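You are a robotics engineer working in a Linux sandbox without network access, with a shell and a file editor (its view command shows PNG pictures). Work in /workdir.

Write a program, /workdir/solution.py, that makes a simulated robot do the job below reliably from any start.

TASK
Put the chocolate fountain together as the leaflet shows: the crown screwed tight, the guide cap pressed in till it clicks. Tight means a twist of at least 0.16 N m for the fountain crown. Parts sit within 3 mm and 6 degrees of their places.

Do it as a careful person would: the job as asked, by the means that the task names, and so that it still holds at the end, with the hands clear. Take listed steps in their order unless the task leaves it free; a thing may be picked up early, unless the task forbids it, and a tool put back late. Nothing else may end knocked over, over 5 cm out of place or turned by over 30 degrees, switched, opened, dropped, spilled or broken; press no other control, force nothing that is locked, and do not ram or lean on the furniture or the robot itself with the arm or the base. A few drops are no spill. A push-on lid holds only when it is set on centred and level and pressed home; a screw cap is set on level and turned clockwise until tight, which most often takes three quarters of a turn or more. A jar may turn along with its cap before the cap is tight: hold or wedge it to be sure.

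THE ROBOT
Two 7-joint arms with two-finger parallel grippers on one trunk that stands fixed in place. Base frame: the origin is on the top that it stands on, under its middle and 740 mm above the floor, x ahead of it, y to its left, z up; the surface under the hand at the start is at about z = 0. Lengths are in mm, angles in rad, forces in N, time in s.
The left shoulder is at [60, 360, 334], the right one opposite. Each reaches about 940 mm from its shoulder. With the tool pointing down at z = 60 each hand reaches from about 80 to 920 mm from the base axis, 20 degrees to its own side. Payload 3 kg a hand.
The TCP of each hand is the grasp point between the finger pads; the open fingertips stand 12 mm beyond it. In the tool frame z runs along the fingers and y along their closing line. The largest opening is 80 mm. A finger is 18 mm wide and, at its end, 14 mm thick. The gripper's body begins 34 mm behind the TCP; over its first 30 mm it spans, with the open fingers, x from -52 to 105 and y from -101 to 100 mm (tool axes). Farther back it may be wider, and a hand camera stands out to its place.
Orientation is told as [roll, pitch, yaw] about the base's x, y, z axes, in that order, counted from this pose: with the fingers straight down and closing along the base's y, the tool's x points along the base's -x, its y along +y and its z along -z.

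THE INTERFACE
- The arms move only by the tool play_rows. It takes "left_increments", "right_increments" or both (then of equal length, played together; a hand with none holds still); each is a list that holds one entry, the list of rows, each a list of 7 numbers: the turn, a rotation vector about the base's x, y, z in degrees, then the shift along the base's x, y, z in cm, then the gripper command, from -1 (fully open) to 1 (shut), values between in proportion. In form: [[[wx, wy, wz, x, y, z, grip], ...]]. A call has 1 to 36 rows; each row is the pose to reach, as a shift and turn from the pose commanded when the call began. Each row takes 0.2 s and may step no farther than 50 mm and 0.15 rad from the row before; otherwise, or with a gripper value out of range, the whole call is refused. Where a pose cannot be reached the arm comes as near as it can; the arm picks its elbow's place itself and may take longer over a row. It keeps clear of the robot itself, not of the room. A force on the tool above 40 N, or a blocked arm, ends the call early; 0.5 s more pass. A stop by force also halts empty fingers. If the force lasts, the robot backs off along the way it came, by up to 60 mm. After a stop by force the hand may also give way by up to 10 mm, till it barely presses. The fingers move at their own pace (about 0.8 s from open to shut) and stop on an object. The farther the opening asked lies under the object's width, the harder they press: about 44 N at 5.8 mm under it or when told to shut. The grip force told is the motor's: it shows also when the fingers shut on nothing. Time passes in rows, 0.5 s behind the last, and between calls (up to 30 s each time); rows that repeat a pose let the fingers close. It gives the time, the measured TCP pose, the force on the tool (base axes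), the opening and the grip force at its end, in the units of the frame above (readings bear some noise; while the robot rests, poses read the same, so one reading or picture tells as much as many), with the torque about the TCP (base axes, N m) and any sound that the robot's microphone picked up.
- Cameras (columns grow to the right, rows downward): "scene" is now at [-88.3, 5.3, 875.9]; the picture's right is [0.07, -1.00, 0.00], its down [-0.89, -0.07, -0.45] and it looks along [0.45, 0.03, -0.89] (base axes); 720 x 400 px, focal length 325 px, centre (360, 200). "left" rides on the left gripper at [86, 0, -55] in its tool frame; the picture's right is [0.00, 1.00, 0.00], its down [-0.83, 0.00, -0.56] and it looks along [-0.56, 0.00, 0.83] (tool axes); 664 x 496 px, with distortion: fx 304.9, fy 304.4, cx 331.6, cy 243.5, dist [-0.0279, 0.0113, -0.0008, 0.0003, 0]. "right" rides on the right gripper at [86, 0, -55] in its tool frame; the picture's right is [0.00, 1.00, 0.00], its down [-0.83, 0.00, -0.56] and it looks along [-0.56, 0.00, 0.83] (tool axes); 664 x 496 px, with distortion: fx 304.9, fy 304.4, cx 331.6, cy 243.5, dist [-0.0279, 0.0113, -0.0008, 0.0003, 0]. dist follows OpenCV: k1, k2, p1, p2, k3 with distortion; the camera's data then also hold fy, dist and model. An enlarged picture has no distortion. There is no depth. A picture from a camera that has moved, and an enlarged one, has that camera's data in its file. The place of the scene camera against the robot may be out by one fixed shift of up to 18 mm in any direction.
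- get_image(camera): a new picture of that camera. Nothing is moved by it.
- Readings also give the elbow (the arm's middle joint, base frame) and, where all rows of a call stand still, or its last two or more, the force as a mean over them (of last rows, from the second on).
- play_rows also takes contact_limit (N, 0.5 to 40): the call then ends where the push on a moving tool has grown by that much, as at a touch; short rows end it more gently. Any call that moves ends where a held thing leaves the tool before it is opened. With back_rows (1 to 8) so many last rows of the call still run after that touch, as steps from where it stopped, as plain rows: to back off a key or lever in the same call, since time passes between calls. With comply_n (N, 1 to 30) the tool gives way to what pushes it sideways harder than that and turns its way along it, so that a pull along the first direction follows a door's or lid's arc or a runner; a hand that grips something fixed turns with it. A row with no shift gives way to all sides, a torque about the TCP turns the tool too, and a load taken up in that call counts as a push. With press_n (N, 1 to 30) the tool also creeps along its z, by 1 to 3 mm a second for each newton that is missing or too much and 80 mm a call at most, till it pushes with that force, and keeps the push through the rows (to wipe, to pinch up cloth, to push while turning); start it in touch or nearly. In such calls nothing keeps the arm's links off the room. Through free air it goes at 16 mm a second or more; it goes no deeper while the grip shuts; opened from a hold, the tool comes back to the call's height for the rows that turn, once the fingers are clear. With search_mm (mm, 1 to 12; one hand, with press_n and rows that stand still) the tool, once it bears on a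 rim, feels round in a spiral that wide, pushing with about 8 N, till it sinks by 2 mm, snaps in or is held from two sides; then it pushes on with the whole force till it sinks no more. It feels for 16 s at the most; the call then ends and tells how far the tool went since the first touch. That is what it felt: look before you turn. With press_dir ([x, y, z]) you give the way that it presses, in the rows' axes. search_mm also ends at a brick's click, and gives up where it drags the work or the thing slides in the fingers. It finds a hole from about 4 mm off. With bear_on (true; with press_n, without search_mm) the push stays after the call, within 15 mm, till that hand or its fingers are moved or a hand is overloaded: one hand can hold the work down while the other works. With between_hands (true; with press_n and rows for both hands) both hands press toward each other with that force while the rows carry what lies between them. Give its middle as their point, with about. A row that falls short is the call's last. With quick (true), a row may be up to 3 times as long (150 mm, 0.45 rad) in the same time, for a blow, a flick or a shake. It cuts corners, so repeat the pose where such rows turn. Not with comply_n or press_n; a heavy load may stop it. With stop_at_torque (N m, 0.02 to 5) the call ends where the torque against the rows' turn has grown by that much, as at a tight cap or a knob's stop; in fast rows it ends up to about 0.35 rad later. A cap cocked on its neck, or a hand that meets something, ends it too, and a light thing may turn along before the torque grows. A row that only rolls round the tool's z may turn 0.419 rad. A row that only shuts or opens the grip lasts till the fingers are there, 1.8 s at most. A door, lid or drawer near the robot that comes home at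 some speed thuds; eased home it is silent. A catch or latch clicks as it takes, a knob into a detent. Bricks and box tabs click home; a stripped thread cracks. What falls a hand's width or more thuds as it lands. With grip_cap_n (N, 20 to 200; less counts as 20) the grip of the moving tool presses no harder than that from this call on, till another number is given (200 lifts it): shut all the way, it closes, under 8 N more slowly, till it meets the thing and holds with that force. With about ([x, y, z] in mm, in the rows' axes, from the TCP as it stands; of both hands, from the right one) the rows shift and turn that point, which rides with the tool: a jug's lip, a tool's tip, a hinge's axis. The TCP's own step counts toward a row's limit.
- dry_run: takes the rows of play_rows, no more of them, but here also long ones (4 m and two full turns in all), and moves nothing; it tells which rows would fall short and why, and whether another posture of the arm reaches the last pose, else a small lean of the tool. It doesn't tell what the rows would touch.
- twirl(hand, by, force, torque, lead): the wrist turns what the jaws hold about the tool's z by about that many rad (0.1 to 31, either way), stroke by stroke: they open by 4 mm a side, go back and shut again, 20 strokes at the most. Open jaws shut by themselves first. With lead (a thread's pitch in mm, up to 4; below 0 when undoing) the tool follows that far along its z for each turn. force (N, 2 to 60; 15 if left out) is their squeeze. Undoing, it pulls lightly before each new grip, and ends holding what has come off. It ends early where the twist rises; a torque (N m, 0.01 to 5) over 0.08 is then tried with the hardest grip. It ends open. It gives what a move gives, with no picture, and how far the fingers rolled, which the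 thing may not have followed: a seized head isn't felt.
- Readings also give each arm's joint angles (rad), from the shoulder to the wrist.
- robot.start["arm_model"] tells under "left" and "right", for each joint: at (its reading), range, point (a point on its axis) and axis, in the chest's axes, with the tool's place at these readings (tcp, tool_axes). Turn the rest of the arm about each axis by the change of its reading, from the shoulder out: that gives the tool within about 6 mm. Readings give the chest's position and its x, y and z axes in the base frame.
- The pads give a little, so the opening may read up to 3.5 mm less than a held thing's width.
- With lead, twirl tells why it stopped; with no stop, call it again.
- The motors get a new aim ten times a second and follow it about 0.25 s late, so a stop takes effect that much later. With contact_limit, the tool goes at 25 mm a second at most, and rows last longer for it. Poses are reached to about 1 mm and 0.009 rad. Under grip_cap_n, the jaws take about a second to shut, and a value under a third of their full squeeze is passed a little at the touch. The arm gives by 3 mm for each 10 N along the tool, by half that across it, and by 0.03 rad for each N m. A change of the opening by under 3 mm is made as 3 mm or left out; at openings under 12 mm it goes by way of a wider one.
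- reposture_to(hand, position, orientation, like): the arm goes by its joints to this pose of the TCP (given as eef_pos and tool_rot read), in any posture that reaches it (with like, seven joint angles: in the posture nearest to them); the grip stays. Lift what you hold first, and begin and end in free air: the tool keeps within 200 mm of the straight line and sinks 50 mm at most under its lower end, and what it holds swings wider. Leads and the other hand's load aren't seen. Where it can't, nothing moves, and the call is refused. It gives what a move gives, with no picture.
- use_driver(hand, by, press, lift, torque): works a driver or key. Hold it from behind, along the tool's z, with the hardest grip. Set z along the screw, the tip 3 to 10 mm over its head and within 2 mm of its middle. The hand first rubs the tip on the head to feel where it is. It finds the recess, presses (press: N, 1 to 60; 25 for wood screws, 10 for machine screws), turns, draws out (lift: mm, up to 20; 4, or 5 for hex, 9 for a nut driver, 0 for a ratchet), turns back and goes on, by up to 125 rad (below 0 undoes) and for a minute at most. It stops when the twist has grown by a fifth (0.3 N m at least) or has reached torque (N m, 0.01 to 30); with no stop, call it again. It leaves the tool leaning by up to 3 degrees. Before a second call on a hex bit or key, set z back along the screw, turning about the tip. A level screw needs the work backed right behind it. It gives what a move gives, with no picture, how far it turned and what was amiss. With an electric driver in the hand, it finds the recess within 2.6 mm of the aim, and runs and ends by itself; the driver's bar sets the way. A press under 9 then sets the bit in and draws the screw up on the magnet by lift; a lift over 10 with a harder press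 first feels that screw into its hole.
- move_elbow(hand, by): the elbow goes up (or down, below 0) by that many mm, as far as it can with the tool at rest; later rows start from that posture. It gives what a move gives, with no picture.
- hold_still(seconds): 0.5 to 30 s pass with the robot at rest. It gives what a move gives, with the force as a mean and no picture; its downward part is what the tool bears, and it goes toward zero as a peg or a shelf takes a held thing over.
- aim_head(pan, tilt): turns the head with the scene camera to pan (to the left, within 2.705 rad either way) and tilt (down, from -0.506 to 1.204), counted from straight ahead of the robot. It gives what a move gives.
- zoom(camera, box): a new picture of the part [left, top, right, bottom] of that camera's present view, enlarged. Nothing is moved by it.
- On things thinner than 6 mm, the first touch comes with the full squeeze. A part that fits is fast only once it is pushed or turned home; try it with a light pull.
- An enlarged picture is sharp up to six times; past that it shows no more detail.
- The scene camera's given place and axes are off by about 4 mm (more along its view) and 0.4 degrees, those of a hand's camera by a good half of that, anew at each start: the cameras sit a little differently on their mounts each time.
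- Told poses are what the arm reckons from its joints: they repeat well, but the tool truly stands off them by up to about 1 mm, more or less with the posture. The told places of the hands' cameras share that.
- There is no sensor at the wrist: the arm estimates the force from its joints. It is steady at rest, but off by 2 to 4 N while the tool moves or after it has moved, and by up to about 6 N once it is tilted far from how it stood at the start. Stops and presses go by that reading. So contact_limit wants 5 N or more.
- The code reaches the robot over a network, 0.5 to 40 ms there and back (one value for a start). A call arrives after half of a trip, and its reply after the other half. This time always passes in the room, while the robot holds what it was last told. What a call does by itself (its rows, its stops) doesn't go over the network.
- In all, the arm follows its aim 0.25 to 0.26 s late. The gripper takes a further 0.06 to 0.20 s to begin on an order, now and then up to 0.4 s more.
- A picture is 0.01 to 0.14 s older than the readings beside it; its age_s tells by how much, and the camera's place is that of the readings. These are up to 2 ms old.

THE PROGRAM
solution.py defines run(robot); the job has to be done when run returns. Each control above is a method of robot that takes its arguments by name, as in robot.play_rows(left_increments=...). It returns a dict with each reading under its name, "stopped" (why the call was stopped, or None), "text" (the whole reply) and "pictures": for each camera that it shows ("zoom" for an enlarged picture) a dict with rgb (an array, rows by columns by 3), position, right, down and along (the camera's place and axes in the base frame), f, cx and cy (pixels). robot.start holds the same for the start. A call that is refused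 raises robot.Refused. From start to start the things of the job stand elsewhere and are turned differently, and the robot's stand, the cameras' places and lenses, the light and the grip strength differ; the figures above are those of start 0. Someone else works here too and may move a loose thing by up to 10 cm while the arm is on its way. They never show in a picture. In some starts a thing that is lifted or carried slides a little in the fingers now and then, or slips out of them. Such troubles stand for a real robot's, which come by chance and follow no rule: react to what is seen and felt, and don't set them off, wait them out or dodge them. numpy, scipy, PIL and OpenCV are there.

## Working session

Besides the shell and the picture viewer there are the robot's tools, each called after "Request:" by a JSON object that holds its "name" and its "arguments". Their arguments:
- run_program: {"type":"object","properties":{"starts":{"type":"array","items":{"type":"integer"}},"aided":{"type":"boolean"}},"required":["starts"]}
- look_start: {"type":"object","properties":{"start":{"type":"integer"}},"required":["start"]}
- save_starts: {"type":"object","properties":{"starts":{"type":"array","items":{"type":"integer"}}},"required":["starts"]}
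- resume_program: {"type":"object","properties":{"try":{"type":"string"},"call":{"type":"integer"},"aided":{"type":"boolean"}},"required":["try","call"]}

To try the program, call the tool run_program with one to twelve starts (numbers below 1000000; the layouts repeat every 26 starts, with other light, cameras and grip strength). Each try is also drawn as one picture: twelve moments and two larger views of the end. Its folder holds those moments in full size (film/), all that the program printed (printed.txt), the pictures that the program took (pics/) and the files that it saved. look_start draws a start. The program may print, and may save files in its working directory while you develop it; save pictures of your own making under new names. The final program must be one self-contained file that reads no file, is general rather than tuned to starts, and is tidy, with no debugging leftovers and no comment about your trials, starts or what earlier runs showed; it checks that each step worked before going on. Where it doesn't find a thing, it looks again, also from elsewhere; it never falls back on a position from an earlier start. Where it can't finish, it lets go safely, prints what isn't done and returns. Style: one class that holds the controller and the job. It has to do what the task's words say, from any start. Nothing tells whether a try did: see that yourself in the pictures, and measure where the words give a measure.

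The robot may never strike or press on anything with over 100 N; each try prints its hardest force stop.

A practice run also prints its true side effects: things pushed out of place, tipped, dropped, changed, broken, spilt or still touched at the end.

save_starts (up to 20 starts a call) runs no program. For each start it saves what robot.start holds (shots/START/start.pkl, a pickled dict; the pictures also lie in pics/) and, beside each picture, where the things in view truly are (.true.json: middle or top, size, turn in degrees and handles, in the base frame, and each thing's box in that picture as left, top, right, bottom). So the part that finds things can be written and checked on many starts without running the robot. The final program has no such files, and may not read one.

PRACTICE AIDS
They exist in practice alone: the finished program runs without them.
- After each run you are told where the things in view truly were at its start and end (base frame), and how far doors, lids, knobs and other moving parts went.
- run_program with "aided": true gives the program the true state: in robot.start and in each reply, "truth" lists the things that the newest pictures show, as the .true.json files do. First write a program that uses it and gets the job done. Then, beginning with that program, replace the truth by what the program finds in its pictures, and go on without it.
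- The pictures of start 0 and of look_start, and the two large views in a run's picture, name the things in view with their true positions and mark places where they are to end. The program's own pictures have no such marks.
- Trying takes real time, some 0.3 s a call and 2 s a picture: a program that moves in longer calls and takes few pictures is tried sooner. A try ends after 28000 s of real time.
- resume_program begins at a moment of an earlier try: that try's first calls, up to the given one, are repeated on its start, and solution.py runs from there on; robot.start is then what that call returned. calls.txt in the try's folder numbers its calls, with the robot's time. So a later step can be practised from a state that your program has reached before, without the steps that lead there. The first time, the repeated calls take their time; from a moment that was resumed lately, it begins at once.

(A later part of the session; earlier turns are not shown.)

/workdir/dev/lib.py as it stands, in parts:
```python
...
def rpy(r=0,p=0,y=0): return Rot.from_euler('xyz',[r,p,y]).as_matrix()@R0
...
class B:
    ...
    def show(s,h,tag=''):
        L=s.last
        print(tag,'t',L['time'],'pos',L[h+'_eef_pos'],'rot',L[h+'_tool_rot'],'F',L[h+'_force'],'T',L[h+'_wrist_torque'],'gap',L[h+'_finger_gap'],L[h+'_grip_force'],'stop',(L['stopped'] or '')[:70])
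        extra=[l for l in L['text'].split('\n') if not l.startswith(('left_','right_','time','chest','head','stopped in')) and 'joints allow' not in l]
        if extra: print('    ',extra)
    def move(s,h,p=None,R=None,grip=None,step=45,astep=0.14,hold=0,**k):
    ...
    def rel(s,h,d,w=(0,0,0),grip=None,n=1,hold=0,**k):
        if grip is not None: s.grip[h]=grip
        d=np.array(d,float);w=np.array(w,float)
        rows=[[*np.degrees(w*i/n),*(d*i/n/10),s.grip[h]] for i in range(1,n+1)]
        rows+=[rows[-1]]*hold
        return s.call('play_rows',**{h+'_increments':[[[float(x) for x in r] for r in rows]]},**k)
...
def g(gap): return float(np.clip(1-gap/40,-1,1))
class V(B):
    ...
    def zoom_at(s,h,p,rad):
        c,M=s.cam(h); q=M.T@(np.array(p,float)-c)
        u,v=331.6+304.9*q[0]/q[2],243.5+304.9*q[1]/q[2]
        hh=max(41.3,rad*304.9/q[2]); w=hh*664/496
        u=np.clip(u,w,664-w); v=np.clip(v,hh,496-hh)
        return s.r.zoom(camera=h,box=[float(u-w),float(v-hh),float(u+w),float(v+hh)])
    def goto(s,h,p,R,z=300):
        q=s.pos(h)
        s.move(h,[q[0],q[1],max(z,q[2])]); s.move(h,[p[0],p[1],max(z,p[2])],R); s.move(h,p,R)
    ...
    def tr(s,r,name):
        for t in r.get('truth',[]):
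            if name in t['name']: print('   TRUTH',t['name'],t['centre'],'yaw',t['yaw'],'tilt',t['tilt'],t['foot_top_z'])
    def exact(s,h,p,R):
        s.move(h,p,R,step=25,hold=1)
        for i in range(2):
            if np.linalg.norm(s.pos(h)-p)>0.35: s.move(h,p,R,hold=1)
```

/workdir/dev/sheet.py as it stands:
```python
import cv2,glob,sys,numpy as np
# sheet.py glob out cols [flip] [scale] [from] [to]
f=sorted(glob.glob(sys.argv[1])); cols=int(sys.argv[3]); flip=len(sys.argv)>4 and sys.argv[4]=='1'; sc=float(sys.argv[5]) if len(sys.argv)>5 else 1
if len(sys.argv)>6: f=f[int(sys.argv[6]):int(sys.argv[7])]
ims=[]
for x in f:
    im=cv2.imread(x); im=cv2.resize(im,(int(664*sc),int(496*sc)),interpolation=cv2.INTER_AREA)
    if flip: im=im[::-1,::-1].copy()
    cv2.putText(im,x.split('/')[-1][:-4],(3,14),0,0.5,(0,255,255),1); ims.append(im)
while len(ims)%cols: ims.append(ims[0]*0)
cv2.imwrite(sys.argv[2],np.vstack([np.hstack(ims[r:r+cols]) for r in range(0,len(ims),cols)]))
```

Request:
{"name": "resume_program", "arguments": {"try": "runs/007_start20", "call": 64, "aided": true}}

```text
start 20: the program ran to its end; ended at 222 s after 113 calls; force stops 0; side effects: none; picture: runs/008_start20/film.png
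truly, at the start (base frame, mm): fountain base middle [495.0, -30.0, 55.0], turned 90.0 degrees; drive coupling middle [608.0, -60.0, 25.0], turned -34.0 degrees; white auger middle [435.0, -230.0, 77.0], turned 90.0 degrees; riser tube middle [640.0, -257.0, 86.0], turned -138.0 degrees; large tier middle [443.0, 336.0, 30.0], turned -96.0 degrees; black spacer middle [481.0, -391.0, 22.0], turned 150.0 degrees; middle tier middle [430.0, 135.0, 30.0], turned 90.0 degrees; black spacer middle [595.0, -330.0, 22.0], turned -158.0 degrees; small tier middle [606.0, 160.0, 30.0], turned 9.0 degrees; fountain crown middle [509.0, 225.0, 25.0], turned 176.0 degrees; guide cap middle [569.0, 294.0, 27.0], turned -1.0 degrees; fountain board middle [505.0, -30.0, 12.0], turned 90.0 degrees; fountain leaflet middle [188.0, -41.0, 133.0], turned 91.0 degrees
truly, at the end (base frame, mm): fountain base middle [495.0, -30.0, 55.0], turned 90.0 degrees; drive coupling middle [495.0, -30.0, 97.0], turned 0.0 degrees; white auger middle [495.0, -29.0, 163.0], turned 89.0 degrees; riser tube middle [495.0, -30.0, 146.0], turned -159.0 degrees; large tier middle [495.0, -31.0, 116.0], turned -99.0 degrees; middle tier middle [495.0, -31.0, 157.0], turned 90.0 degrees; small tier middle [495.0, -30.0, 197.0], turned 9.0 degrees; fountain crown middle [509.0, 225.0, 25.0], turned 176.0 degrees; guide cap middle [569.0, 294.0, 27.0], turned -1.0 degrees; fountain board middle [505.0, -30.0, 12.0], turned 90.0 degrees; fountain leaflet middle [188.0, -41.0, 133.0], turned 91.0 degrees
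row 17 (left hand): the force on the tool changed by as muc
   TRUTH middle tier [496.0, -31.0, 176.0] yaw 90.0 tilt 0 [158.0, 194.0]
open t 165.4 pos [495.9, -30.5, 193.9] rot [-0.003, 0.003, -0.005] F [0.5, 2.1, 0.9] T [-0.08, 0.02, 0.13] gap 60.5 0.0 stop 
up t 166.7 pos [495.1, -30.6, 273.2] rot [-0.003, 0.003, -0.005] F [-0.7, 1.1, -0.5] T [0.14, -0.28, 0.1] gap 60.5 0.1 stop 
   TRUTH middle tier [495.0, -30.0, 157.0] yaw 90.0 tilt 1 [138.0, 175.0]
 t 178.7 pos [595.1, -330.5, 31.5] rot [0.002, 0.0, -0.003] F [-0.7, 1.6, 1.0] T [-0.01, -0.05, 0.01] gap 65.1 0.1 stop 
gripped t 180.1 pos [595.1, -330.5, 31.6] rot [0.002, 0.0, -0.003] F [-1.0, 1.6, 1.4] T [0.0, -0.04, 0.01] gap 37.0 28.9 stop 
   TRUTH black spacer [495.0, -31.0, 144.0] yaw 163.0 tilt 0 [134.0, 154.0]
   TRUTH black spacer [495.0, -29.0, 247.0] yaw -159.0 tilt 0 [237.0, 258.0]
down t 190.4 pos [495.7, -29.6, 193.7] rot [-0.002, 0.0, -0.007] F [-1.4, 1.5, 1.6] T [-0.08, -0.14, 0.0] gap 36.7 28.6 stop stopped in row 14 (right hand): the force on the tool changed by as mu
   TRUTH black spacer [495.0, -31.0, 144.0] yaw 163.0 tilt 0 [134.0, 154.0]
   TRUTH black spacer [496.0, -30.0, 184.0] yaw -159.0 tilt 1 [174.0, 194.0]
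open t 192.0 pos [495.7, -29.6, 193.7] rot [-0.002, 0.0, -0.007] F [-0.9, 1.6, 0.3] T [-0.05, -0.1, -0.03] gap 59.7 0.1 stop 
up t 193.1 pos [495.8, -30.2, 274.5] rot [-0.002, -0.002, -0.009] F [-1.6, 2.1, -0.4] T [-0.19, -0.19, 0.07] gap 59.7 0.0 stop 
   TRUTH black spacer [495.0, -31.0, 144.0] yaw 163.0 tilt 0 [134.0, 154.0]
   TRUTH black spacer [495.0, -30.0, 184.0] yaw -159.0 tilt 1 [174.0, 194.0]
 t 205.7 pos [606.0, 159.8, 45.3] rot [0.0, 0.0, 0.0] F [-0.4, 0.8, 1.2] T [-0.05, -0.14, 0.02] gap 65.3 0.0 stop 
gripped t 207.3 pos [606.1, 159.8, 45.3] rot [0.0, 0.0, 0.0] F [-0.5, 0.8, 1.4] T [-0.06, -0.1, 0.03] gap 34.8 28.4 stop 
   TRUTH small tier [496.0, -29.0, 256.0] yaw 9.0 tilt 1 [238.0, 274.0]
down t 219.0 pos [495.7, -30.2, 212.5] rot [0.007, 0.0, 0.0] F [-0.7, 2.6, 1.1] T [-0.19, -0.14, 0.12] gap 34.8 28.7 stop stopped in row 14 (left hand): the force on the tool changed by as muc
   TRUTH small tier [495.0, -30.0, 197.0] yaw 9.0 tilt 1 [179.0, 215.0]
open t 220.5 pos [495.7, -30.2, 212.5] rot [0.007, 0.0, 0.0] F [-0.2, 2.7, 0.4] T [-0.2, -0.15, 0.13] gap 59.9 0.1 stop 
up t 221.6 pos [495.1, -29.3, 292.5] rot [0.007, 0.0, 0.0] F [0.5, 1.3, 0.1] T [0.05, 0.05, 0.07] gap 59.9 0.2 stop 
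   TRUTH small tier [495.0, -30.0, 197.0] yaw 9.0 tilt 1 [179.0, 215.0]
```

```bash
cd /workdir; head -28 runs/008_start20/printed.txt | cut -c1-190;  python3 dev/sheet.py 'runs/008_start20/pics/*zoom.png' tmp/a.png 3 1 0.6; tail -2 runs/008_start20/calls.txt
```

```text
 t 75.7 pos [495.4, -29.6, 199.9] rot [0.0, -0.005, -0.143] F [-0.8, 0.9, -0.5] T [-0.08, 0.11, 0.17] gap 28.9 28.7 stop 
turn t 78.2 pos [495.2, -29.5, 200.0] rot [-0.002, -0.003, -0.441] F [-0.1, 1.9, 0.6] T [-0.25, -0.09, -0.02] gap 28.9 29.2 stop 
   TRUTH riser tube [496.0, -30.0, 146.0] yaw -160.0 tilt 1 [72.0, 221.0]
   TRUTH fountain base [495.0, -30.0, 55.0] yaw 90.0 tilt 0 [12.0, 98.0]
open t 79.2 pos [495.2, -29.5, 199.9] rot [-0.002, -0.003, -0.441] F [-0.3, 1.7, 0.5] T [-0.24, -0.04, -0.02] gap 50.0 0.1 stop 
rest t 80.5 pos [495.2, -29.5, 199.9] rot [-0.002, -0.003, -0.441] F [-0.3, 1.8, 0.6] T [-0.23, -0.04, -0.02] gap 50.0 0.0 stop 
up t 81.6 pos [495.3, -29.5, 280.1] rot [0.0, -0.003, -0.443] F [-0.2, 1.7, -0.1] T [-0.13, 0.06, -0.03] gap 50.0 0.1 stop 
 t 92.1 pos [442.6, 335.6, 50.0] rot [0.0, 0.0, 0.0] F [0.0, 2.6, 0.4] T [-0.09, -0.05, 0.13] gap 65.1 0.1 stop 
gripped t 93.8 pos [443.5, 336.4, 50.0] rot [0.0, 0.0, 0.0] F [-0.8, 2.0, 0.7] T [0.0, -0.26, 0.12] gap 35.1 29.2 stop 
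   TRUTH large tier [495.0, -30.0, 252.0] yaw -99.0 tilt 0 [234.0, 270.0]
down t 107.1 pos [496.3, -30.5, 193.8] rot [-0.002, -0.003, 0.0] F [-0.4, 1.2, 2.5] T [-0.06, -0.11, 0.26] gap 35.1 28.1 stop stopped in row 17 (left hand): the force on the tool changed by 
   TRUTH large tier [496.0, -31.0, 173.0] yaw -99.0 tilt 0 [155.0, 191.0]
open t 108.8 pos [495.7, -29.7, 194.0] rot [-0.002, -0.003, 0.0] F [-0.6, 0.8, 1.4] T [-0.01, -0.12, 0.24] gap 59.9 0.1 stop 
up t 110.0 pos [495.4, -29.7, 273.4] rot [-0.002, -0.003, 0.0] F [1.2, 2.0, 0.0] T [-0.03, -0.05, -0.07] gap 59.9 0.1 stop 
   TRUTH large tier [495.0, -31.0, 116.0] yaw -99.0 tilt 0 [99.0, 134.0]
 t 122.0 pos [480.8, -390.9, 33.7] rot [0.0, 0.0, 0.0] F [-0.2, 0.7, 0.0] T [0.07, 0.14, 0.08] gap 65.1 0.1 stop 
gripped t 123.1 pos [480.8, -390.9, 33.7] rot [-0.002, 0.0, 0.0] F [-0.2, 0.7, 0.0] T [0.07, 0.14, 0.08] gap 37.3 29.5 stop 
   TRUTH black spacer [496.0, -29.0, 246.0] yaw 150.0 tilt 0 [236.0, 256.0]
   TRUTH black spacer [595.0, -330.0, 22.0] yaw -158.0 tilt 0 [12.0, 32.0]
down t 135.9 pos [495.5, -29.7, 193.4] rot [-0.004, 0.002, 0.003] F [-0.7, 0.8, 2.5] T [-0.11, -0.08, 0.02] gap 37.3 28.9 stop stopped in row 14 (right hand): the force on the tool changed b
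   TRUTH black spacer [496.0, -30.0, 182.0] yaw 150.0 tilt 0 [172.0, 192.0]
   TRUTH black spacer [595.0, -330.0, 22.0] yaw -158.0 tilt 0 [12.0, 32.0]
open t 137.5 pos [495.5, -29.7, 193.5] rot [-0.004, 0.002, 0.003] F [-0.2, 1.1, 1.7] T [-0.09, -0.08, 0.01] gap 60.2 0.1 stop 
up t 138.6 pos [495.7, -30.1, 274.0] rot [0.0, -0.002, 0.003] F [-0.3, 1.3, -0.7] T [-0.05, -0.09, 0.0] gap 60.2 0.0 stop 
   TRUTH black spacer [495.0, -30.0, 144.0] yaw 163.0 tilt 0 [134.0, 154.0]
   TRUTH black spacer [595.0, -330.0, 22.0] yaw -158.0 tilt 0 [12.0, 32.0]
 t 152.3 pos [430.2, 135.2, 47.8] rot [-0.004, 0.003, 0.0] F [-0.1, 2.2, 0.9] T [-0.08, -0.27, 0.07] gap 65.1 0.1 stop 
gripped t 154.0 pos [430.2, 134.8, 47.8] rot [-0.002, 0.003, 0.0] F [-0.5, 1.4, 0.5] T [-0.05, -0.24, 0.04] gap 35.4 28.3 stop 
176 221.6 s play_rows
177 221.6 s zoom
```

View /workdir/tmp/a.png

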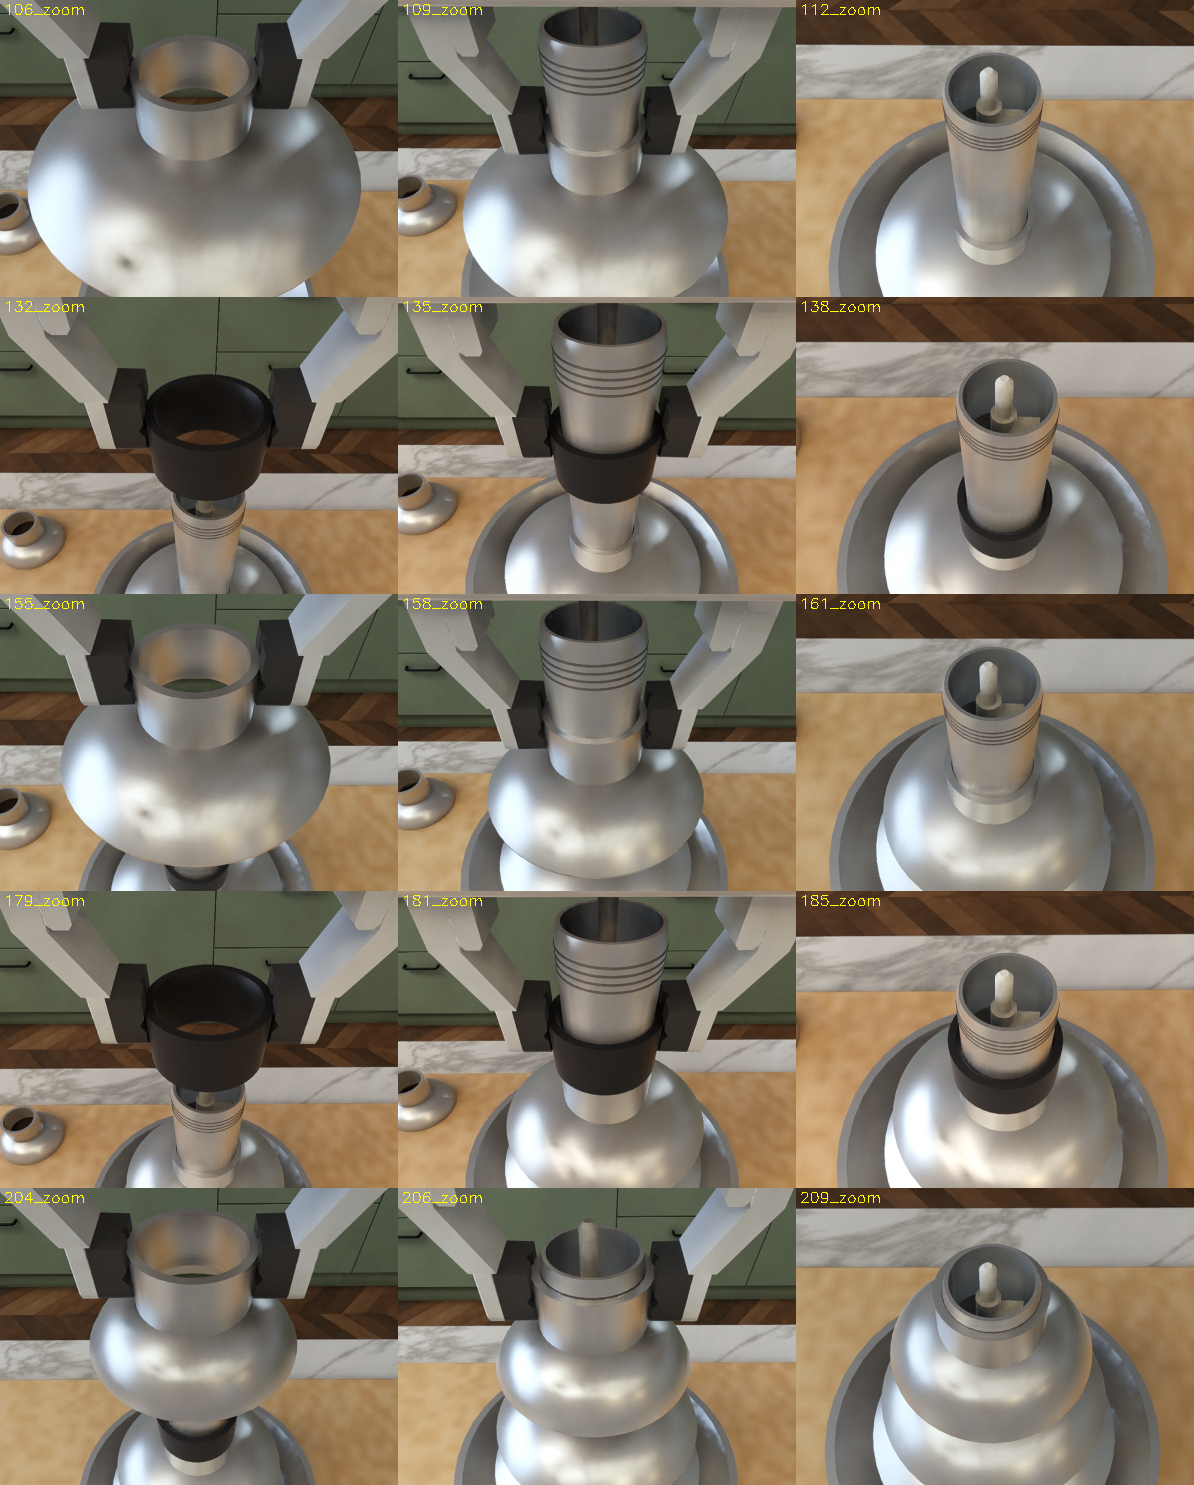

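```bash
cd /workdir
cat > dev/e6.py <<'E'
def run(robot):
    b=V(robot)
    h='left'
    b.grip[h]=g(70)
    p=[509,225]
    b.goto(h,[*p,80],rpy(0,0,1.5),z=300)
    b.exact(h,[*p,36],rpy(0,0,1.5)); b.show(h)
    b.rel(h,[0,0,0],grip=1); b.show(h,'gripped')
    b.goto(h,[495,-30,290],rpy(0,0,1.5),z=290)
    b.exact(h,[495.3,-30,258],rpy(0,0,1.5))
    b.tr(b.zoom_at(h,[495,-30,240],35),'crown')
    b.move(h,[495.3,-30,225],step=3,contact_limit=6); b.show(h,'down')
    b.tr(b.zoom_at(h,[495,-30,230],35),'crown')
    b.rel(h,[0,0,0],hold=5,press_n=8); b.show(h,'press')
    for i in range(8):
        b.rel(h,[0,0,0],w=[0,0,-0.45],n=5,press_n=8); b.show(h,'turn')
        r=robot.get_image(camera='right'); b.tr(r,'crown');b.tr(r,'tube')
        r=b.zoom_at(h,[495,-30,230],35); b.tr(r,'crown');b.tr(r,'tube');b.tr(r,'small')
E
cat dev/lib.py dev/e6.py > solution.py
```

```text
(no output)
```

Request:
{"name": "resume_program", "arguments": {"try": "runs/008_start20", "call": 177, "aided": true}}

```text
start 20: the program ran to its end; ended at 249 s after 37 calls; force stops 0; side effects: fountain crown is still touched; picture: runs/009_start20/film.png
truly, at the start (base frame, mm): fountain base middle [495.0, -30.0, 55.0], turned 90.0 degrees; drive coupling middle [608.0, -60.0, 25.0], turned -34.0 degrees; white auger middle [435.0, -230.0, 77.0], turned 90.0 degrees; riser tube middle [640.0, -257.0, 86.0], turned -138.0 degrees; large tier middle [443.0, 336.0, 30.0], turned -96.0 degrees; black spacer middle [481.0, -391.0, 22.0], turned 150.0 degrees; middle tier middle [430.0, 135.0, 30.0], turned 90.0 degrees; black spacer middle [595.0, -330.0, 22.0], turned -158.0 degrees; small tier middle [606.0, 160.0, 30.0], turned 9.0 degrees; fountain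 crown middle [509.0, 225.0, 25.0], turned 176.0 degrees; guide cap middle [569.0, 294.0, 27.0], turned -1.0 degrees; fountain board middle [505.0, -30.0, 12.0], turned 90.0 degrees; fountain leaflet middle [188.0, -41.0, 133.0], turned 91.0 degrees
truly, at the end (base frame, mm): fountain base middle [495.0, -30.0, 55.0], turned 90.0 degrees; white auger middle [495.0, -29.0, 163.0], turned 89.0 degrees; riser tube middle [496.0, -30.0, 146.0], turned -163.0 degrees; large tier middle [496.0, -30.0, 117.0], turned -100.0 degrees; black spacer middle [496.0, -30.0, 144.0], turned 148.0 degrees; middle tier middle [496.0, -30.0, 154.0], turned 87.0 degrees; black spacer middle [496.0, -31.0, 182.0], turned -161.0 degrees; small tier middle [534.0, 106.0, 30.0], turned 11.0 degrees; fountain crown middle [496.0, -30.0, 229.0], turned -31.0 degrees; guide cap middle [569.0, 294.0, 27.0], turned -1.0 degrees; fountain board middle [505.0, -30.0, 12.0], turned 90.0 degrees; fountain leaflet middle [188.0, -41.0, 133.0], turned 91.0 degrees
 t 242.3 pos [495.8, -29.9, 240.4] rot [-0.003, -0.007, -0.302] F [0.5, 1.9, 7.7] T [-0.14, -0.07, 0.28] gap 48.6 28.6 stop 
   TRUTH fountain crown [496.0, -30.0, 229.0] yaw 73.0 tilt 0 [216.0, 242.0]
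   TRUTH riser tube [496.0, -30.0, 146.0] yaw -162.0 tilt 0 [72.0, 220.0]
   TRUTH fountain crown [496.0, -30.0, 229.0] yaw 73.0 tilt 0 [216.0, 242.0]
   TRUTH riser tube [496.0, -30.0, 146.0] yaw -162.0 tilt 0 [72.0, 220.0]
   TRUTH small tier [534.0, 106.0, 30.0] yaw 11.0 tilt 0 [12.0, 47.0]
turn t 243.8 pos [495.8, -29.9, 240.2] rot [-0.005, -0.005, -0.751] F [0.2, 1.7, 6.1] T [-0.01, 0.12, 0.16] gap 48.6 28.6 stop 
   TRUTH fountain crown [496.0, -30.0, 229.0] yaw 47.0 tilt 0 [216.0, 242.0]
   TRUTH riser tube [496.0, -30.0, 146.0] yaw -162.0 tilt 0 [72.0, 220.0]
   TRUTH fountain crown [496.0, -30.0, 229.0] yaw 47.0 tilt 0 [216.0, 242.0]
   TRUTH riser tube [496.0, -30.0, 146.0] yaw -162.0 tilt 0 [72.0, 220.0]
   TRUTH small tier [534.0, 106.0, 30.0] yaw 11.0 tilt 0 [12.0, 47.0]
turn t 245.4 pos [495.5, -30.0, 240.1] rot [-0.004, -0.008, -1.201] F [0.4, 2.7, 7.4] T [0.0, -0.15, 0.21] gap 48.6 28.8 stop 
   TRUTH fountain crown [496.0, -30.0, 229.0] yaw 21.0 tilt 0 [216.0, 242.0]
   TRUTH riser tube [496.0, -30.0, 146.0] yaw -163.0 tilt 0 [72.0, 220.0]
   TRUTH fountain crown [496.0, -30.0, 229.0] yaw 21.0 tilt 0 [216.0, 242.0]
   TRUTH riser tube [496.0, -30.0, 146.0] yaw -163.0 tilt 0 [72.0, 220.0]
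   TRUTH small tier [534.0, 106.0, 30.0] yaw 11.0 tilt 0 [12.0, 47.0]
turn t 247.0 pos [495.7, -30.3, 239.9] rot [-0.003, -0.005, -1.653] F [-2.0, 2.8, 7.8] T [0.16, -0.09, 0.06] gap 48.6 28.7 stop 
   TRUTH fountain crown [496.0, -30.0, 229.0] yaw -5.0 tilt 0 [216.0, 242.0]
   TRUTH riser tube [496.0, -30.0, 146.0] yaw -163.0 tilt 0 [72.0, 220.0]
   TRUTH fountain crown [496.0, -30.0, 229.0] yaw -5.0 tilt 0 [216.0, 242.0]
   TRUTH riser tube [496.0, -30.0, 146.0] yaw -163.0 tilt 0 [72.0, 220.0]
   TRUTH small tier [534.0, 106.0, 30.0] yaw 11.0 tilt 0 [12.0, 47.0]
turn t 248.5 pos [495.9, -30.4, 239.8] rot [-0.007, -0.005, -2.103] F [-1.6, 2.8, 8.7] T [0.04, -0.01, 0.08] gap 48.6 28.7 stop 
   TRUTH fountain crown [496.0, -30.0, 229.0] yaw -31.0 tilt 0 [216.0, 242.0]
   TRUTH riser tube [496.0, -30.0, 146.0] yaw -163.0 tilt 0 [72.0, 220.0]
   TRUTH fountain crown [496.0, -30.0, 229.0] yaw -31.0 tilt 0 [216.0, 242.0]
   TRUTH riser tube [496.0, -30.0, 146.0] yaw -163.0 tilt 0 [72.0, 220.0]
   TRUTH small tier [534.0, 106.0, 30.0] yaw 11.0 tilt 0 [12.0, 47.0]
```

```bash
cd /workdir; grep -v "TRUTH small\|TRUTH fountain" runs/009_start20/printed.txt | uniq | head -14 | cut -c1-170; sed -n '158,180p' runs/009_start20/calls.txt | tr '\n' ';'; echo; sed -n '158,180p' runs/008_start20/calls.txt | tr '\n' ';'
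```

```text
 t 223.1 pos [508.9, 225.0, 36.3] rot [0.0, -0.003, 1.501] F [0.0, 2.2, 2.0] T [-0.14, -0.07, 0.1] gap 70.2 0.0 stop 
gripped t 224.8 pos [508.9, 225.0, 36.3] rot [0.0, -0.003, 1.501] F [-0.2, 2.3, 2.0] T [-0.16, -0.08, 0.11] gap 48.6 28.9 stop 
down t 234.3 pos [495.4, -30.3, 241.0] rot [0.0, -0.002, 1.499] F [-0.1, 2.1, 2.0] T [-0.04, -0.11, 0.25] gap 48.6 28.8 stop stopped in row 7 (left hand): the force on th
press t 236.1 pos [495.7, -30.3, 241.0] rot [0.002, -0.002, 1.499] F [-1.4, 2.7, 8.6] T [-0.02, -0.02, 0.26] gap 48.6 29.1 stop 
turn t 237.6 pos [496.1, -30.0, 240.9] rot [-0.002, 0.001, 1.051] F [-2.1, 1.2, 8.3] T [-0.02, -0.01, 0.15] gap 48.6 29.1 stop 
   TRUTH riser tube [496.0, -30.0, 146.0] yaw -162.0 tilt 0 [72.0, 220.0]
turn t 239.1 pos [496.0, -30.1, 240.7] rot [-0.002, 0.0, 0.602] F [-1.7, 3.2, 7.5] T [-0.15, -0.04, 0.17] gap 48.6 29.1 stop 
   TRUTH riser tube [496.0, -30.0, 146.0] yaw -162.0 tilt 0 [72.0, 220.0]
turn t 240.7 pos [496.0, -30.1, 240.5] rot [-0.003, -0.002, 0.15] F [0.2, 3.2, 8.3] T [-0.09, 0.12, 0.26] gap 48.6 29.2 stop 
   TRUTH riser tube [496.0, -30.0, 146.0] yaw -162.0 tilt 0 [72.0, 220.0]
turn t 242.3 pos [495.8, -29.9, 240.4] rot [-0.003, -0.007, -0.302] F [0.5, 1.9, 7.7] T [-0.14, -0.07, 0.28] gap 48.6 28.6 stop 
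   TRUTH riser tube [496.0, -30.0, 146.0] yaw -162.0 tilt 0 [72.0, 220.0]
turn t 243.8 pos [495.8, -29.9, 240.2] rot [-0.005, -0.005, -0.751] F [0.2, 1.7, 6.1] T [-0.01, 0.12, 0.16] gap 48.6 28.6 stop 
   TRUTH riser tube [496.0, -30.0, 146.0] yaw -162.0 tilt 0 [72.0, 220.0]
158 194.5 s play_rows;159 195.5 s play_rows;160 197.9 s play_rows;161 199.5 s play_rows;162 201.3 s play_rows;163 202.3 s play_rows;164 203.2 s play_rows;165 204.7 s play_rows;166 206.4 s play_rows;167 208.1 s play_rows;168 208.8 s play_rows;169 209.8 s play_rows;170 210.7 s play_rows;171 211.6 s play_rows;172 211.6 s zoom;173 214.0 s play_rows;174 214.0 s zoom;175 215.7 s play_rows;176 216.8 s play_rows;177 216.8 s zoom;178 217.8 s play_rows;179 220.5 s play_rows;180 222.0 s play_rows;
158 197.0 s play_rows;159 197.9 s play_rows;160 200.4 s play_rows;161 201.9 s play_rows;162 203.8 s play_rows;163 204.8 s play_rows;164 205.7 s play_rows;165 207.3 s play_rows;166 209.0 s play_rows;167 211.3 s play_rows;168 212.0 s play_rows;169 213.7 s play_rows;170 214.6 s play_rows;171 215.6 s play_rows;172 215.6 s zoom;173 219.0 s play_rows;174 219.0 s zoom;175 220.5 s play_rows;176 221.6 s play_rows;177 221.6 s zoom;
```

View /workdir/runs/009_start20/film.png

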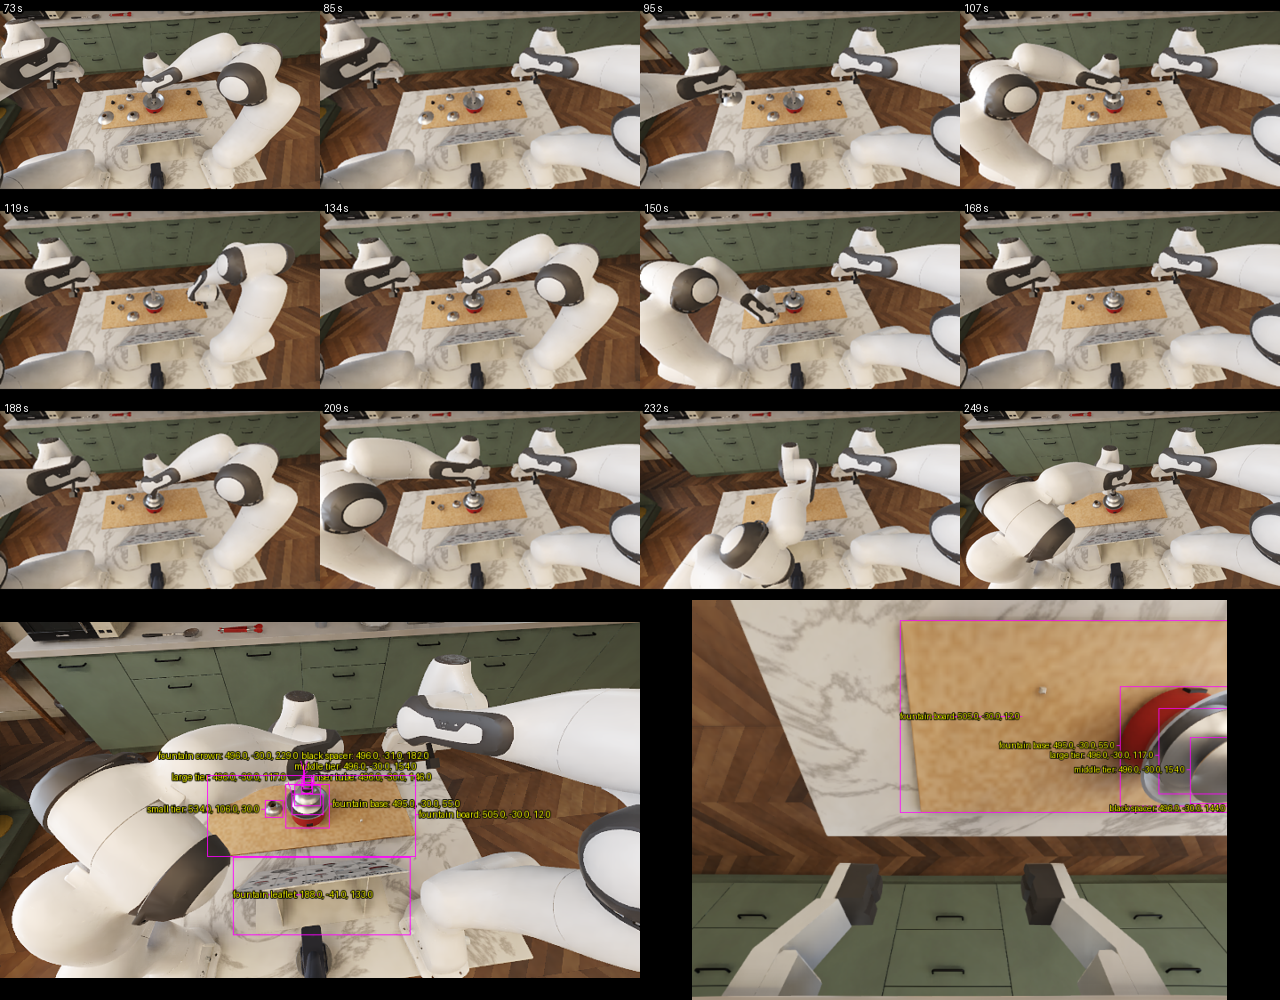

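```bash
cd /workdir; paste <(cut -d' ' -f1,2 runs/009_start20/calls.txt | head -177) <(cut -d' ' -f2,4 runs/008_start20/calls.txt|head -177) | awk '{d=$2-$3; if ((d-p)^2>0.1) print $0, d; p=d}'
cat > dev/e6.py <<'E'
def run(robot):
    b=V(robot)
    h='left'
    def T(name):
        r=robot.get_image(camera='scene')
        return {t['name']:t for t in r['truth']}.get(name)
    t=T('small tier'); print(t, T('middle tier'))
    if t['centre'][2]<100:
        p=t['centre'][:2]
        b.grip[h]=g(65)
        b.goto(h,[*p,85],rpy(),z=300)
        b.exact(h,[*p,45],rpy())
        b.rel(h,[0,0,0],grip=1); b.show(h,'gripped')
        b.goto(h,[495,-30,290],rpy(),z=290)
        b.exact(h,[495.5,-30,272],rpy())
        b.move(h,[495.5,-30,190],step=5,contact_limit=8); b.show(h,'down')
        b.rel(h,[0,0,0],grip=g(60),hold=3)
        b.rel(h,[0,0,80],n=3)
    b.grip[h]=g(70)
    p=T('fountain crown')['centre'][:2]
    R=rpy(0,0,0.3)
    b.goto(h,[*p,80],R,z=300)
    b.exact(h,[*p,36],R); b.show(h)
    b.rel(h,[0,0,0],grip=1); b.show(h,'gripped')
    b.goto(h,[495,-30,290],R,z=290)
    b.exact(h,[495.3,-30,258],R)
    b.move(h,[495.3,-30,225],step=3,contact_limit=6); b.show(h,'down')
    b.rel(h,[0,0,0],hold=5,press_n=8); b.show(h,'press')
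    def st():
        r=robot.get_image(camera='right')
        T={t['name']:t for t in r['truth']}
        print('      ',[(n[-5:],T[n]['centre'][2],T[n]['yaw']) for n in ('fountain crown','riser tube','small tier','middle tier','large tier','fountain base') if n in T])
    b.move('right',[450,-300,330],rpy(0,0,1.2)); st()
    for k in range(4):
        for i in range(4):
            b.rel(h,[0,0,0],w=[0,0,-0.7],n=7,press_n=8); b.show(h,'turn'); st()
        b.rel(h,[0,0,0],grip=g(62)); b.rel(h,[0,0,0],w=[0,0,2.8],n=10);b.show(h,'back'); b.rel(h,[0,0,0],grip=1)
E
cat dev/lib.py dev/e6.py > solution.py
```

```text
94 113.0	114.0 play_rows -1
95 113.8	115.5 play_rows -1.7
119 144.7	147.1 play_rows -2.4
121 147.3	150.5 play_rows -3.2
124 150.3	154.0 play_rows -3.7
126 153.3	157.8 play_rows -4.5
135 162.9	168.4 play_rows -5.5
136 166.0	170.9 play_rows -4.9
137 167.5	171.6 play_rows -4.1
146 180.6	184.1 play_rows -3.5
147 182.1	184.8 play_rows -2.7
153 189.5	192.0 play_rows -2.5
167 208.1	211.3 play_rows -3.2
169 209.8	213.7 play_rows -3.9
173 214.0	219.0 play_rows -5
```

Request:
{"name": "resume_program", "arguments": {"try": "runs/008_start20", "call": 177, "aided": true}}

```text
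start 20: the program ran to its end; ended at 316 s after 79 calls; force stops 1, the hardest at 46 N; side effects: fountain crown is still touched; picture: runs/010_start20/film.png
truly, at the start (base frame, mm): fountain base middle [495.0, -30.0, 55.0], turned 90.0 degrees; drive coupling middle [608.0, -60.0, 25.0], turned -34.0 degrees; white auger middle [435.0, -230.0, 77.0], turned 90.0 degrees; riser tube middle [640.0, -257.0, 86.0], turned -138.0 degrees; large tier middle [443.0, 336.0, 30.0], turned -96.0 degrees; black spacer middle [481.0, -391.0, 22.0], turned 150.0 degrees; middle tier middle [430.0, 135.0, 30.0], turned 90.0 degrees; black spacer middle [595.0, -330.0, 22.0], turned -158.0 degrees; small tier middle [606.0, 160.0, 30.0], turned 9.0 degrees; fountain crown middle [509.0, 225.0, 25.0], turned 176.0 degrees; guide cap middle [569.0, 294.0, 27.0], turned -1.0 degrees; fountain board middle [505.0, -30.0, 12.0], turned 90.0 degrees; fountain leaflet middle [188.0, -41.0, 133.0], turned 91.0 degrees
truly, at the end (base frame, mm): fountain base middle [495.0, -30.0, 55.0], turned 89.0 degrees; white auger middle [494.0, -30.0, 163.0], turned 88.0 degrees; riser tube middle [495.0, -30.0, 146.0], turned 178.0 degrees; large tier middle [495.0, -30.0, 116.0], turned -117.0 degrees; black spacer middle [495.0, -30.0, 144.0], turned 131.0 degrees; middle tier middle [495.0, -30.0, 154.0], turned 71.0 degrees; black spacer middle [495.0, -30.0, 182.0], turned -179.0 degrees; small tier middle [533.0, 99.0, 30.0], turned 15.0 degrees; fountain crown middle [495.0, -30.0, 226.0], turned -98.0 degrees; guide cap middle [569.0, 294.0, 27.0], turned -1.0 degrees; fountain board middle [505.0, -30.0, 12.0], turned 90.0 degrees; fountain leaflet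 middle [188.0, -41.0, 133.0], turned 91.0 degrees
 39.7 29.0 stop 
     ['stops so far: 1, the hardest at 46 N']
       [('crown', 228.0, 142.0), (' tube', 146.0, 179.0), (' tier', 30.0, 15.0), (' tier', 155.0, 72.0), (' tier', 117.0, -116.0), (' base', 55.0, 89.0)]
turn t 295.3 pos [495.4, -30.5, 222.4] rot [0.0, 0.0, -1.805] F [-0.5, 2.8, 6.7] T [-0.03, 0.02, 0.05] gap 39.7 29.1 stop 
     ['stops so far: 1, the hardest at 46 N']
       [('crown', 228.0, 102.0), (' tube', 146.0, 179.0), (' tier', 30.0, 15.0), (' tier', 154.0, 72.0), (' tier', 116.0, -116.0), (' base', 55.0, 89.0)]
turn t 297.2 pos [494.7, -30.2, 222.1] rot [0.0, 0.0, -2.499] F [-0.6, 4.4, 7.5] T [-0.2, 0.35, 0.11] gap 39.7 29.4 stop 
     ['stops so far: 1, the hardest at 46 N']
       [('crown', 227.0, 62.0), (' tube', 146.0, 178.0), (' tier', 30.0, 15.0), (' tier', 154.0, 72.0), (' tier', 116.0, -116.0), (' base', 55.0, 89.0)]
back t 301.1 pos [495.1, -30.6, 219.0] rot [0.002, -0.004, 0.302] F [0.2, 0.8, 1.8] T [0.05, -0.07, -0.01] gap 61.8 0.1 stop 
     ['stops so far: 1, the hardest at 46 N']
turn t 304.6 pos [495.5, -30.6, 218.6] rot [0.004, 0.002, -0.4] F [-3.3, 3.0, 7.6] T [0.01, 0.07, 0.1] gap 38.6 28.9 stop 
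     ['stops so far: 1, the hardest at 46 N']
       [('crown', 227.0, 22.0), (' tube', 146.0, 178.0), (' tier', 30.0, 15.0), (' tier', 155.0, 72.0), (' tier', 117.0, -116.0), (' base', 55.0, 89.0)]
turn t 306.6 pos [495.9, -30.6, 218.4] rot [0.0, 0.002, -1.099] F [-2.1, 2.5, 6.4] T [-0.01, 0.0, 0.02] gap 38.6 28.6 stop 
     ['stops so far: 1, the hardest at 46 N']
       [('crown', 227.0, -18.0), (' tube', 146.0, 178.0), (' tier', 30.0, 15.0), (' tier', 155.0, 72.0), (' tier', 117.0, -117.0), (' base', 55.0, 89.0)]
turn t 308.5 pos [495.4, -30.2, 218.1] rot [0.002, -0.004, -1.8] F [-1.4, 2.8, 7.4] T [-0.01, 0.32, 0.12] gap 38.6 28.9 stop 
     ['stops so far: 1, the hardest at 46 N']
       [('crown', 227.0, -58.0), (' tube', 146.0, 178.0), (' tier', 30.0, 15.0), (' tier', 155.0, 71.0), (' tier', 117.0, -117.0), (' base', 55.0, 89.0)]
turn t 310.5 pos [495.2, -30.2, 217.8] rot [0.0, -0.003, -2.497] F [-1.7, 2.5, 9.8] T [0.15, 0.44, 0.19] gap 38.6 28.6 stop 
     ['stops so far: 1, the hardest at 46 N']
       [('crown', 226.0, -98.0), (' tube', 146.0, 178.0), (' tier', 30.0, 15.0), (' tier', 155.0, 71.0), (' tier', 117.0, -117.0), (' base', 55.0, 89.0)]
back t 314.4 pos [495.6, -29.8, 214.3] rot [0.004, -0.003, 0.302] F [0.6, 0.9, 0.1] T [0.09, 0.07, 0.09] gap 61.6 0.2 stop 
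     ['stops so far: 1, the hardest at 46 N']
```

```bash
cd /workdir; grep -v "stops so far" runs/010_start20/printed.txt | head -26 | cut -c1-200
```

```text
{'name': 'small tier', 'centre': [534.0, 106.0, 30.0], 'size': [72.0, 72.0, 35.0], 'yaw': 11.0, 'tilt': 0, 'foot_top_z': [12.0, 47.0], 'handles': [[534.0, 106.0, 38.0]]} {'name': 'middle tier', 'centr
gripped t 224.8 pos [537.8, 106.2, 60.4] rot [-0.049, -0.011, -0.007] F [-4.0, 8.8, 34.2] T [-2.23, 0.11, -0.47] gap 0.0 22.9 stop 
down t 233.5 pos [495.7, -30.2, 240.4] rot [0.0, 0.0, 0.0] F [-0.1, 1.9, 2.5] T [-0.01, -0.23, 0.03] gap 0.0 22.9 stop stopped in row 9 (left hand): the force on the tool changed by as much
 t 246.0 pos [509.1, 225.1, 36.1] rot [0.002, 0.0, 0.297] F [1.0, 2.6, 0.0] T [-0.24, -0.03, 0.13] gap 70.2 0.1 stop 
gripped t 247.6 pos [509.1, 225.1, 36.0] rot [0.002, 0.0, 0.297] F [0.8, 2.7, 0.2] T [-0.25, -0.05, 0.15] gap 48.1 29.1 stop 
down t 257.0 pos [495.2, -29.6, 241.4] rot [-0.002, 0.004, 0.298] F [-0.7, 0.9, 1.6] T [-0.1, -0.17, 0.15] gap 47.8 28.5 stop stopped in row 8 (left hand): the force on the tool changed by as much
press t 258.8 pos [495.8, -30.3, 241.1] rot [0.005, -0.002, 0.3] F [-1.0, 2.4, 6.7] T [-0.04, -0.16, 0.14] gap 47.8 29.1 stop 
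       [('crown', 230.0, 177.0), (' tube', 146.0, -161.0), (' tier', 30.0, 15.0), (' tier', 155.0, 88.0), (' tier', 117.0, -99.0), (' base', 55.0, 89.0)]
turn t 263.0 pos [495.6, -29.7, 240.5] rot [0.0, -0.009, -0.398] F [-0.5, 2.4, 7.5] T [-0.23, -0.1, 0.16] gap 47.8 27.9 stop 
       [('crown', 230.0, 138.0), (' tube', 146.0, -162.0), (' tier', 30.0, 15.0), (' tier', 155.0, 87.0), (' tier', 117.0, -100.0), (' base', 55.0, 89.0)]
turn t 265.0 pos [495.4, -30.1, 240.1] rot [0.003, -0.004, -1.098] F [-0.5, 1.7, 6.1] T [0.02, -0.08, 0.16] gap 47.5 28.5 stop 
       [('crown', 229.0, 99.0), (' tube', 146.0, -162.0), (' tier', 30.0, 15.0), (' tier', 155.0, 87.0), (' tier', 117.0, -100.0), (' base', 55.0, 89.0)]
turn t 266.9 pos [495.5, -29.8, 239.5] rot [0.009, -0.004, -1.799] F [-1.1, 2.3, 7.3] T [-0.07, 0.04, 0.13] gap 47.5 27.3 stop 
       [('crown', 229.0, 59.0), (' tube', 146.0, -163.0), (' tier', 30.0, 15.0), (' tier', 155.0, 86.0), (' tier', 117.0, -101.0), (' base', 55.0, 89.0)]
turn t 268.9 pos [495.3, -30.1, 239.1] rot [0.009, 0.0, -2.496] F [-0.8, 2.6, 7.4] T [-0.04, -0.01, 0.17] gap 47.5 27.4 stop 
       [('crown', 229.0, 20.0), (' tube', 146.0, -163.0), (' tier', 30.0, 15.0), (' tier', 155.0, 86.0), (' tier', 117.0, -101.0), (' base', 55.0, 89.0)]
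back t 272.7 pos [495.0, -30.1, 235.8] rot [0.002, -0.005, 0.305] F [0.8, 0.8, 0.7] T [0.04, 0.06, 0.12] gap 62.4 0.1 stop 
turn t 277.1 pos [495.6, -30.7, 228.2] rot [0.002, -0.002, -0.401] F [-2.0, 4.1, 9.1] T [-0.07, 0.1, 0.21] gap 39.7 28.6 stop 
       [('crown', 229.0, -17.0), (' tube', 146.0, 180.0), (' tier', 30.0, 15.0), (' tier', 155.0, 73.0), (' tier', 117.0, -115.0), (' base', 55.0, 89.0)]
turn t 279.0 pos [495.4, -30.7, 227.9] rot [-0.002, -0.003, -1.101] F [-1.8, 3.7, 5.7] T [-0.11, -0.05, 0.18] gap 39.7 28.9 stop 
       [('crown', 229.0, -57.0), (' tube', 146.0, 179.0), (' tier', 30.0, 15.0), (' tier', 155.0, 73.0), (' tier', 117.0, -115.0), (' base', 55.0, 89.0)]
turn t 280.9 pos [495.0, -30.6, 227.6] rot [0.0, -0.004, -1.807] F [-2.0, 2.6, 6.4] T [-0.15, 0.4, 0.18] gap 39.7 28.6 stop 
       [('crown', 229.0, -98.0), (' tube', 146.0, 179.0), (' tier', 30.0, 15.0), (' tier', 155.0, 73.0), (' tier', 117.0, -115.0), (' base', 55.0, 89.0)]
turn t 282.9 pos [495.1, -30.5, 227.3] rot [-0.004, -0.005, -2.505] F [-2.5, 4.9, 7.2] T [-0.2, 0.25, 0.05] gap 39.7 28.7 stop 
       [('crown', 228.0, -138.0), (' tube', 146.0, 179.0), (' tier', 30.0, 15.0), (' tier', 155.0, 73.0), (' tier', 117.0, -116.0), (' base', 55.0, 89.0)]
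back t 287.7 pos [495.7, -29.7, 223.0] rot [0.005, -0.002, 0.304] F [0.7, 0.5, 1.2] T [0.14, -0.03, 0.09] gap 61.8 0.2 stop 
```

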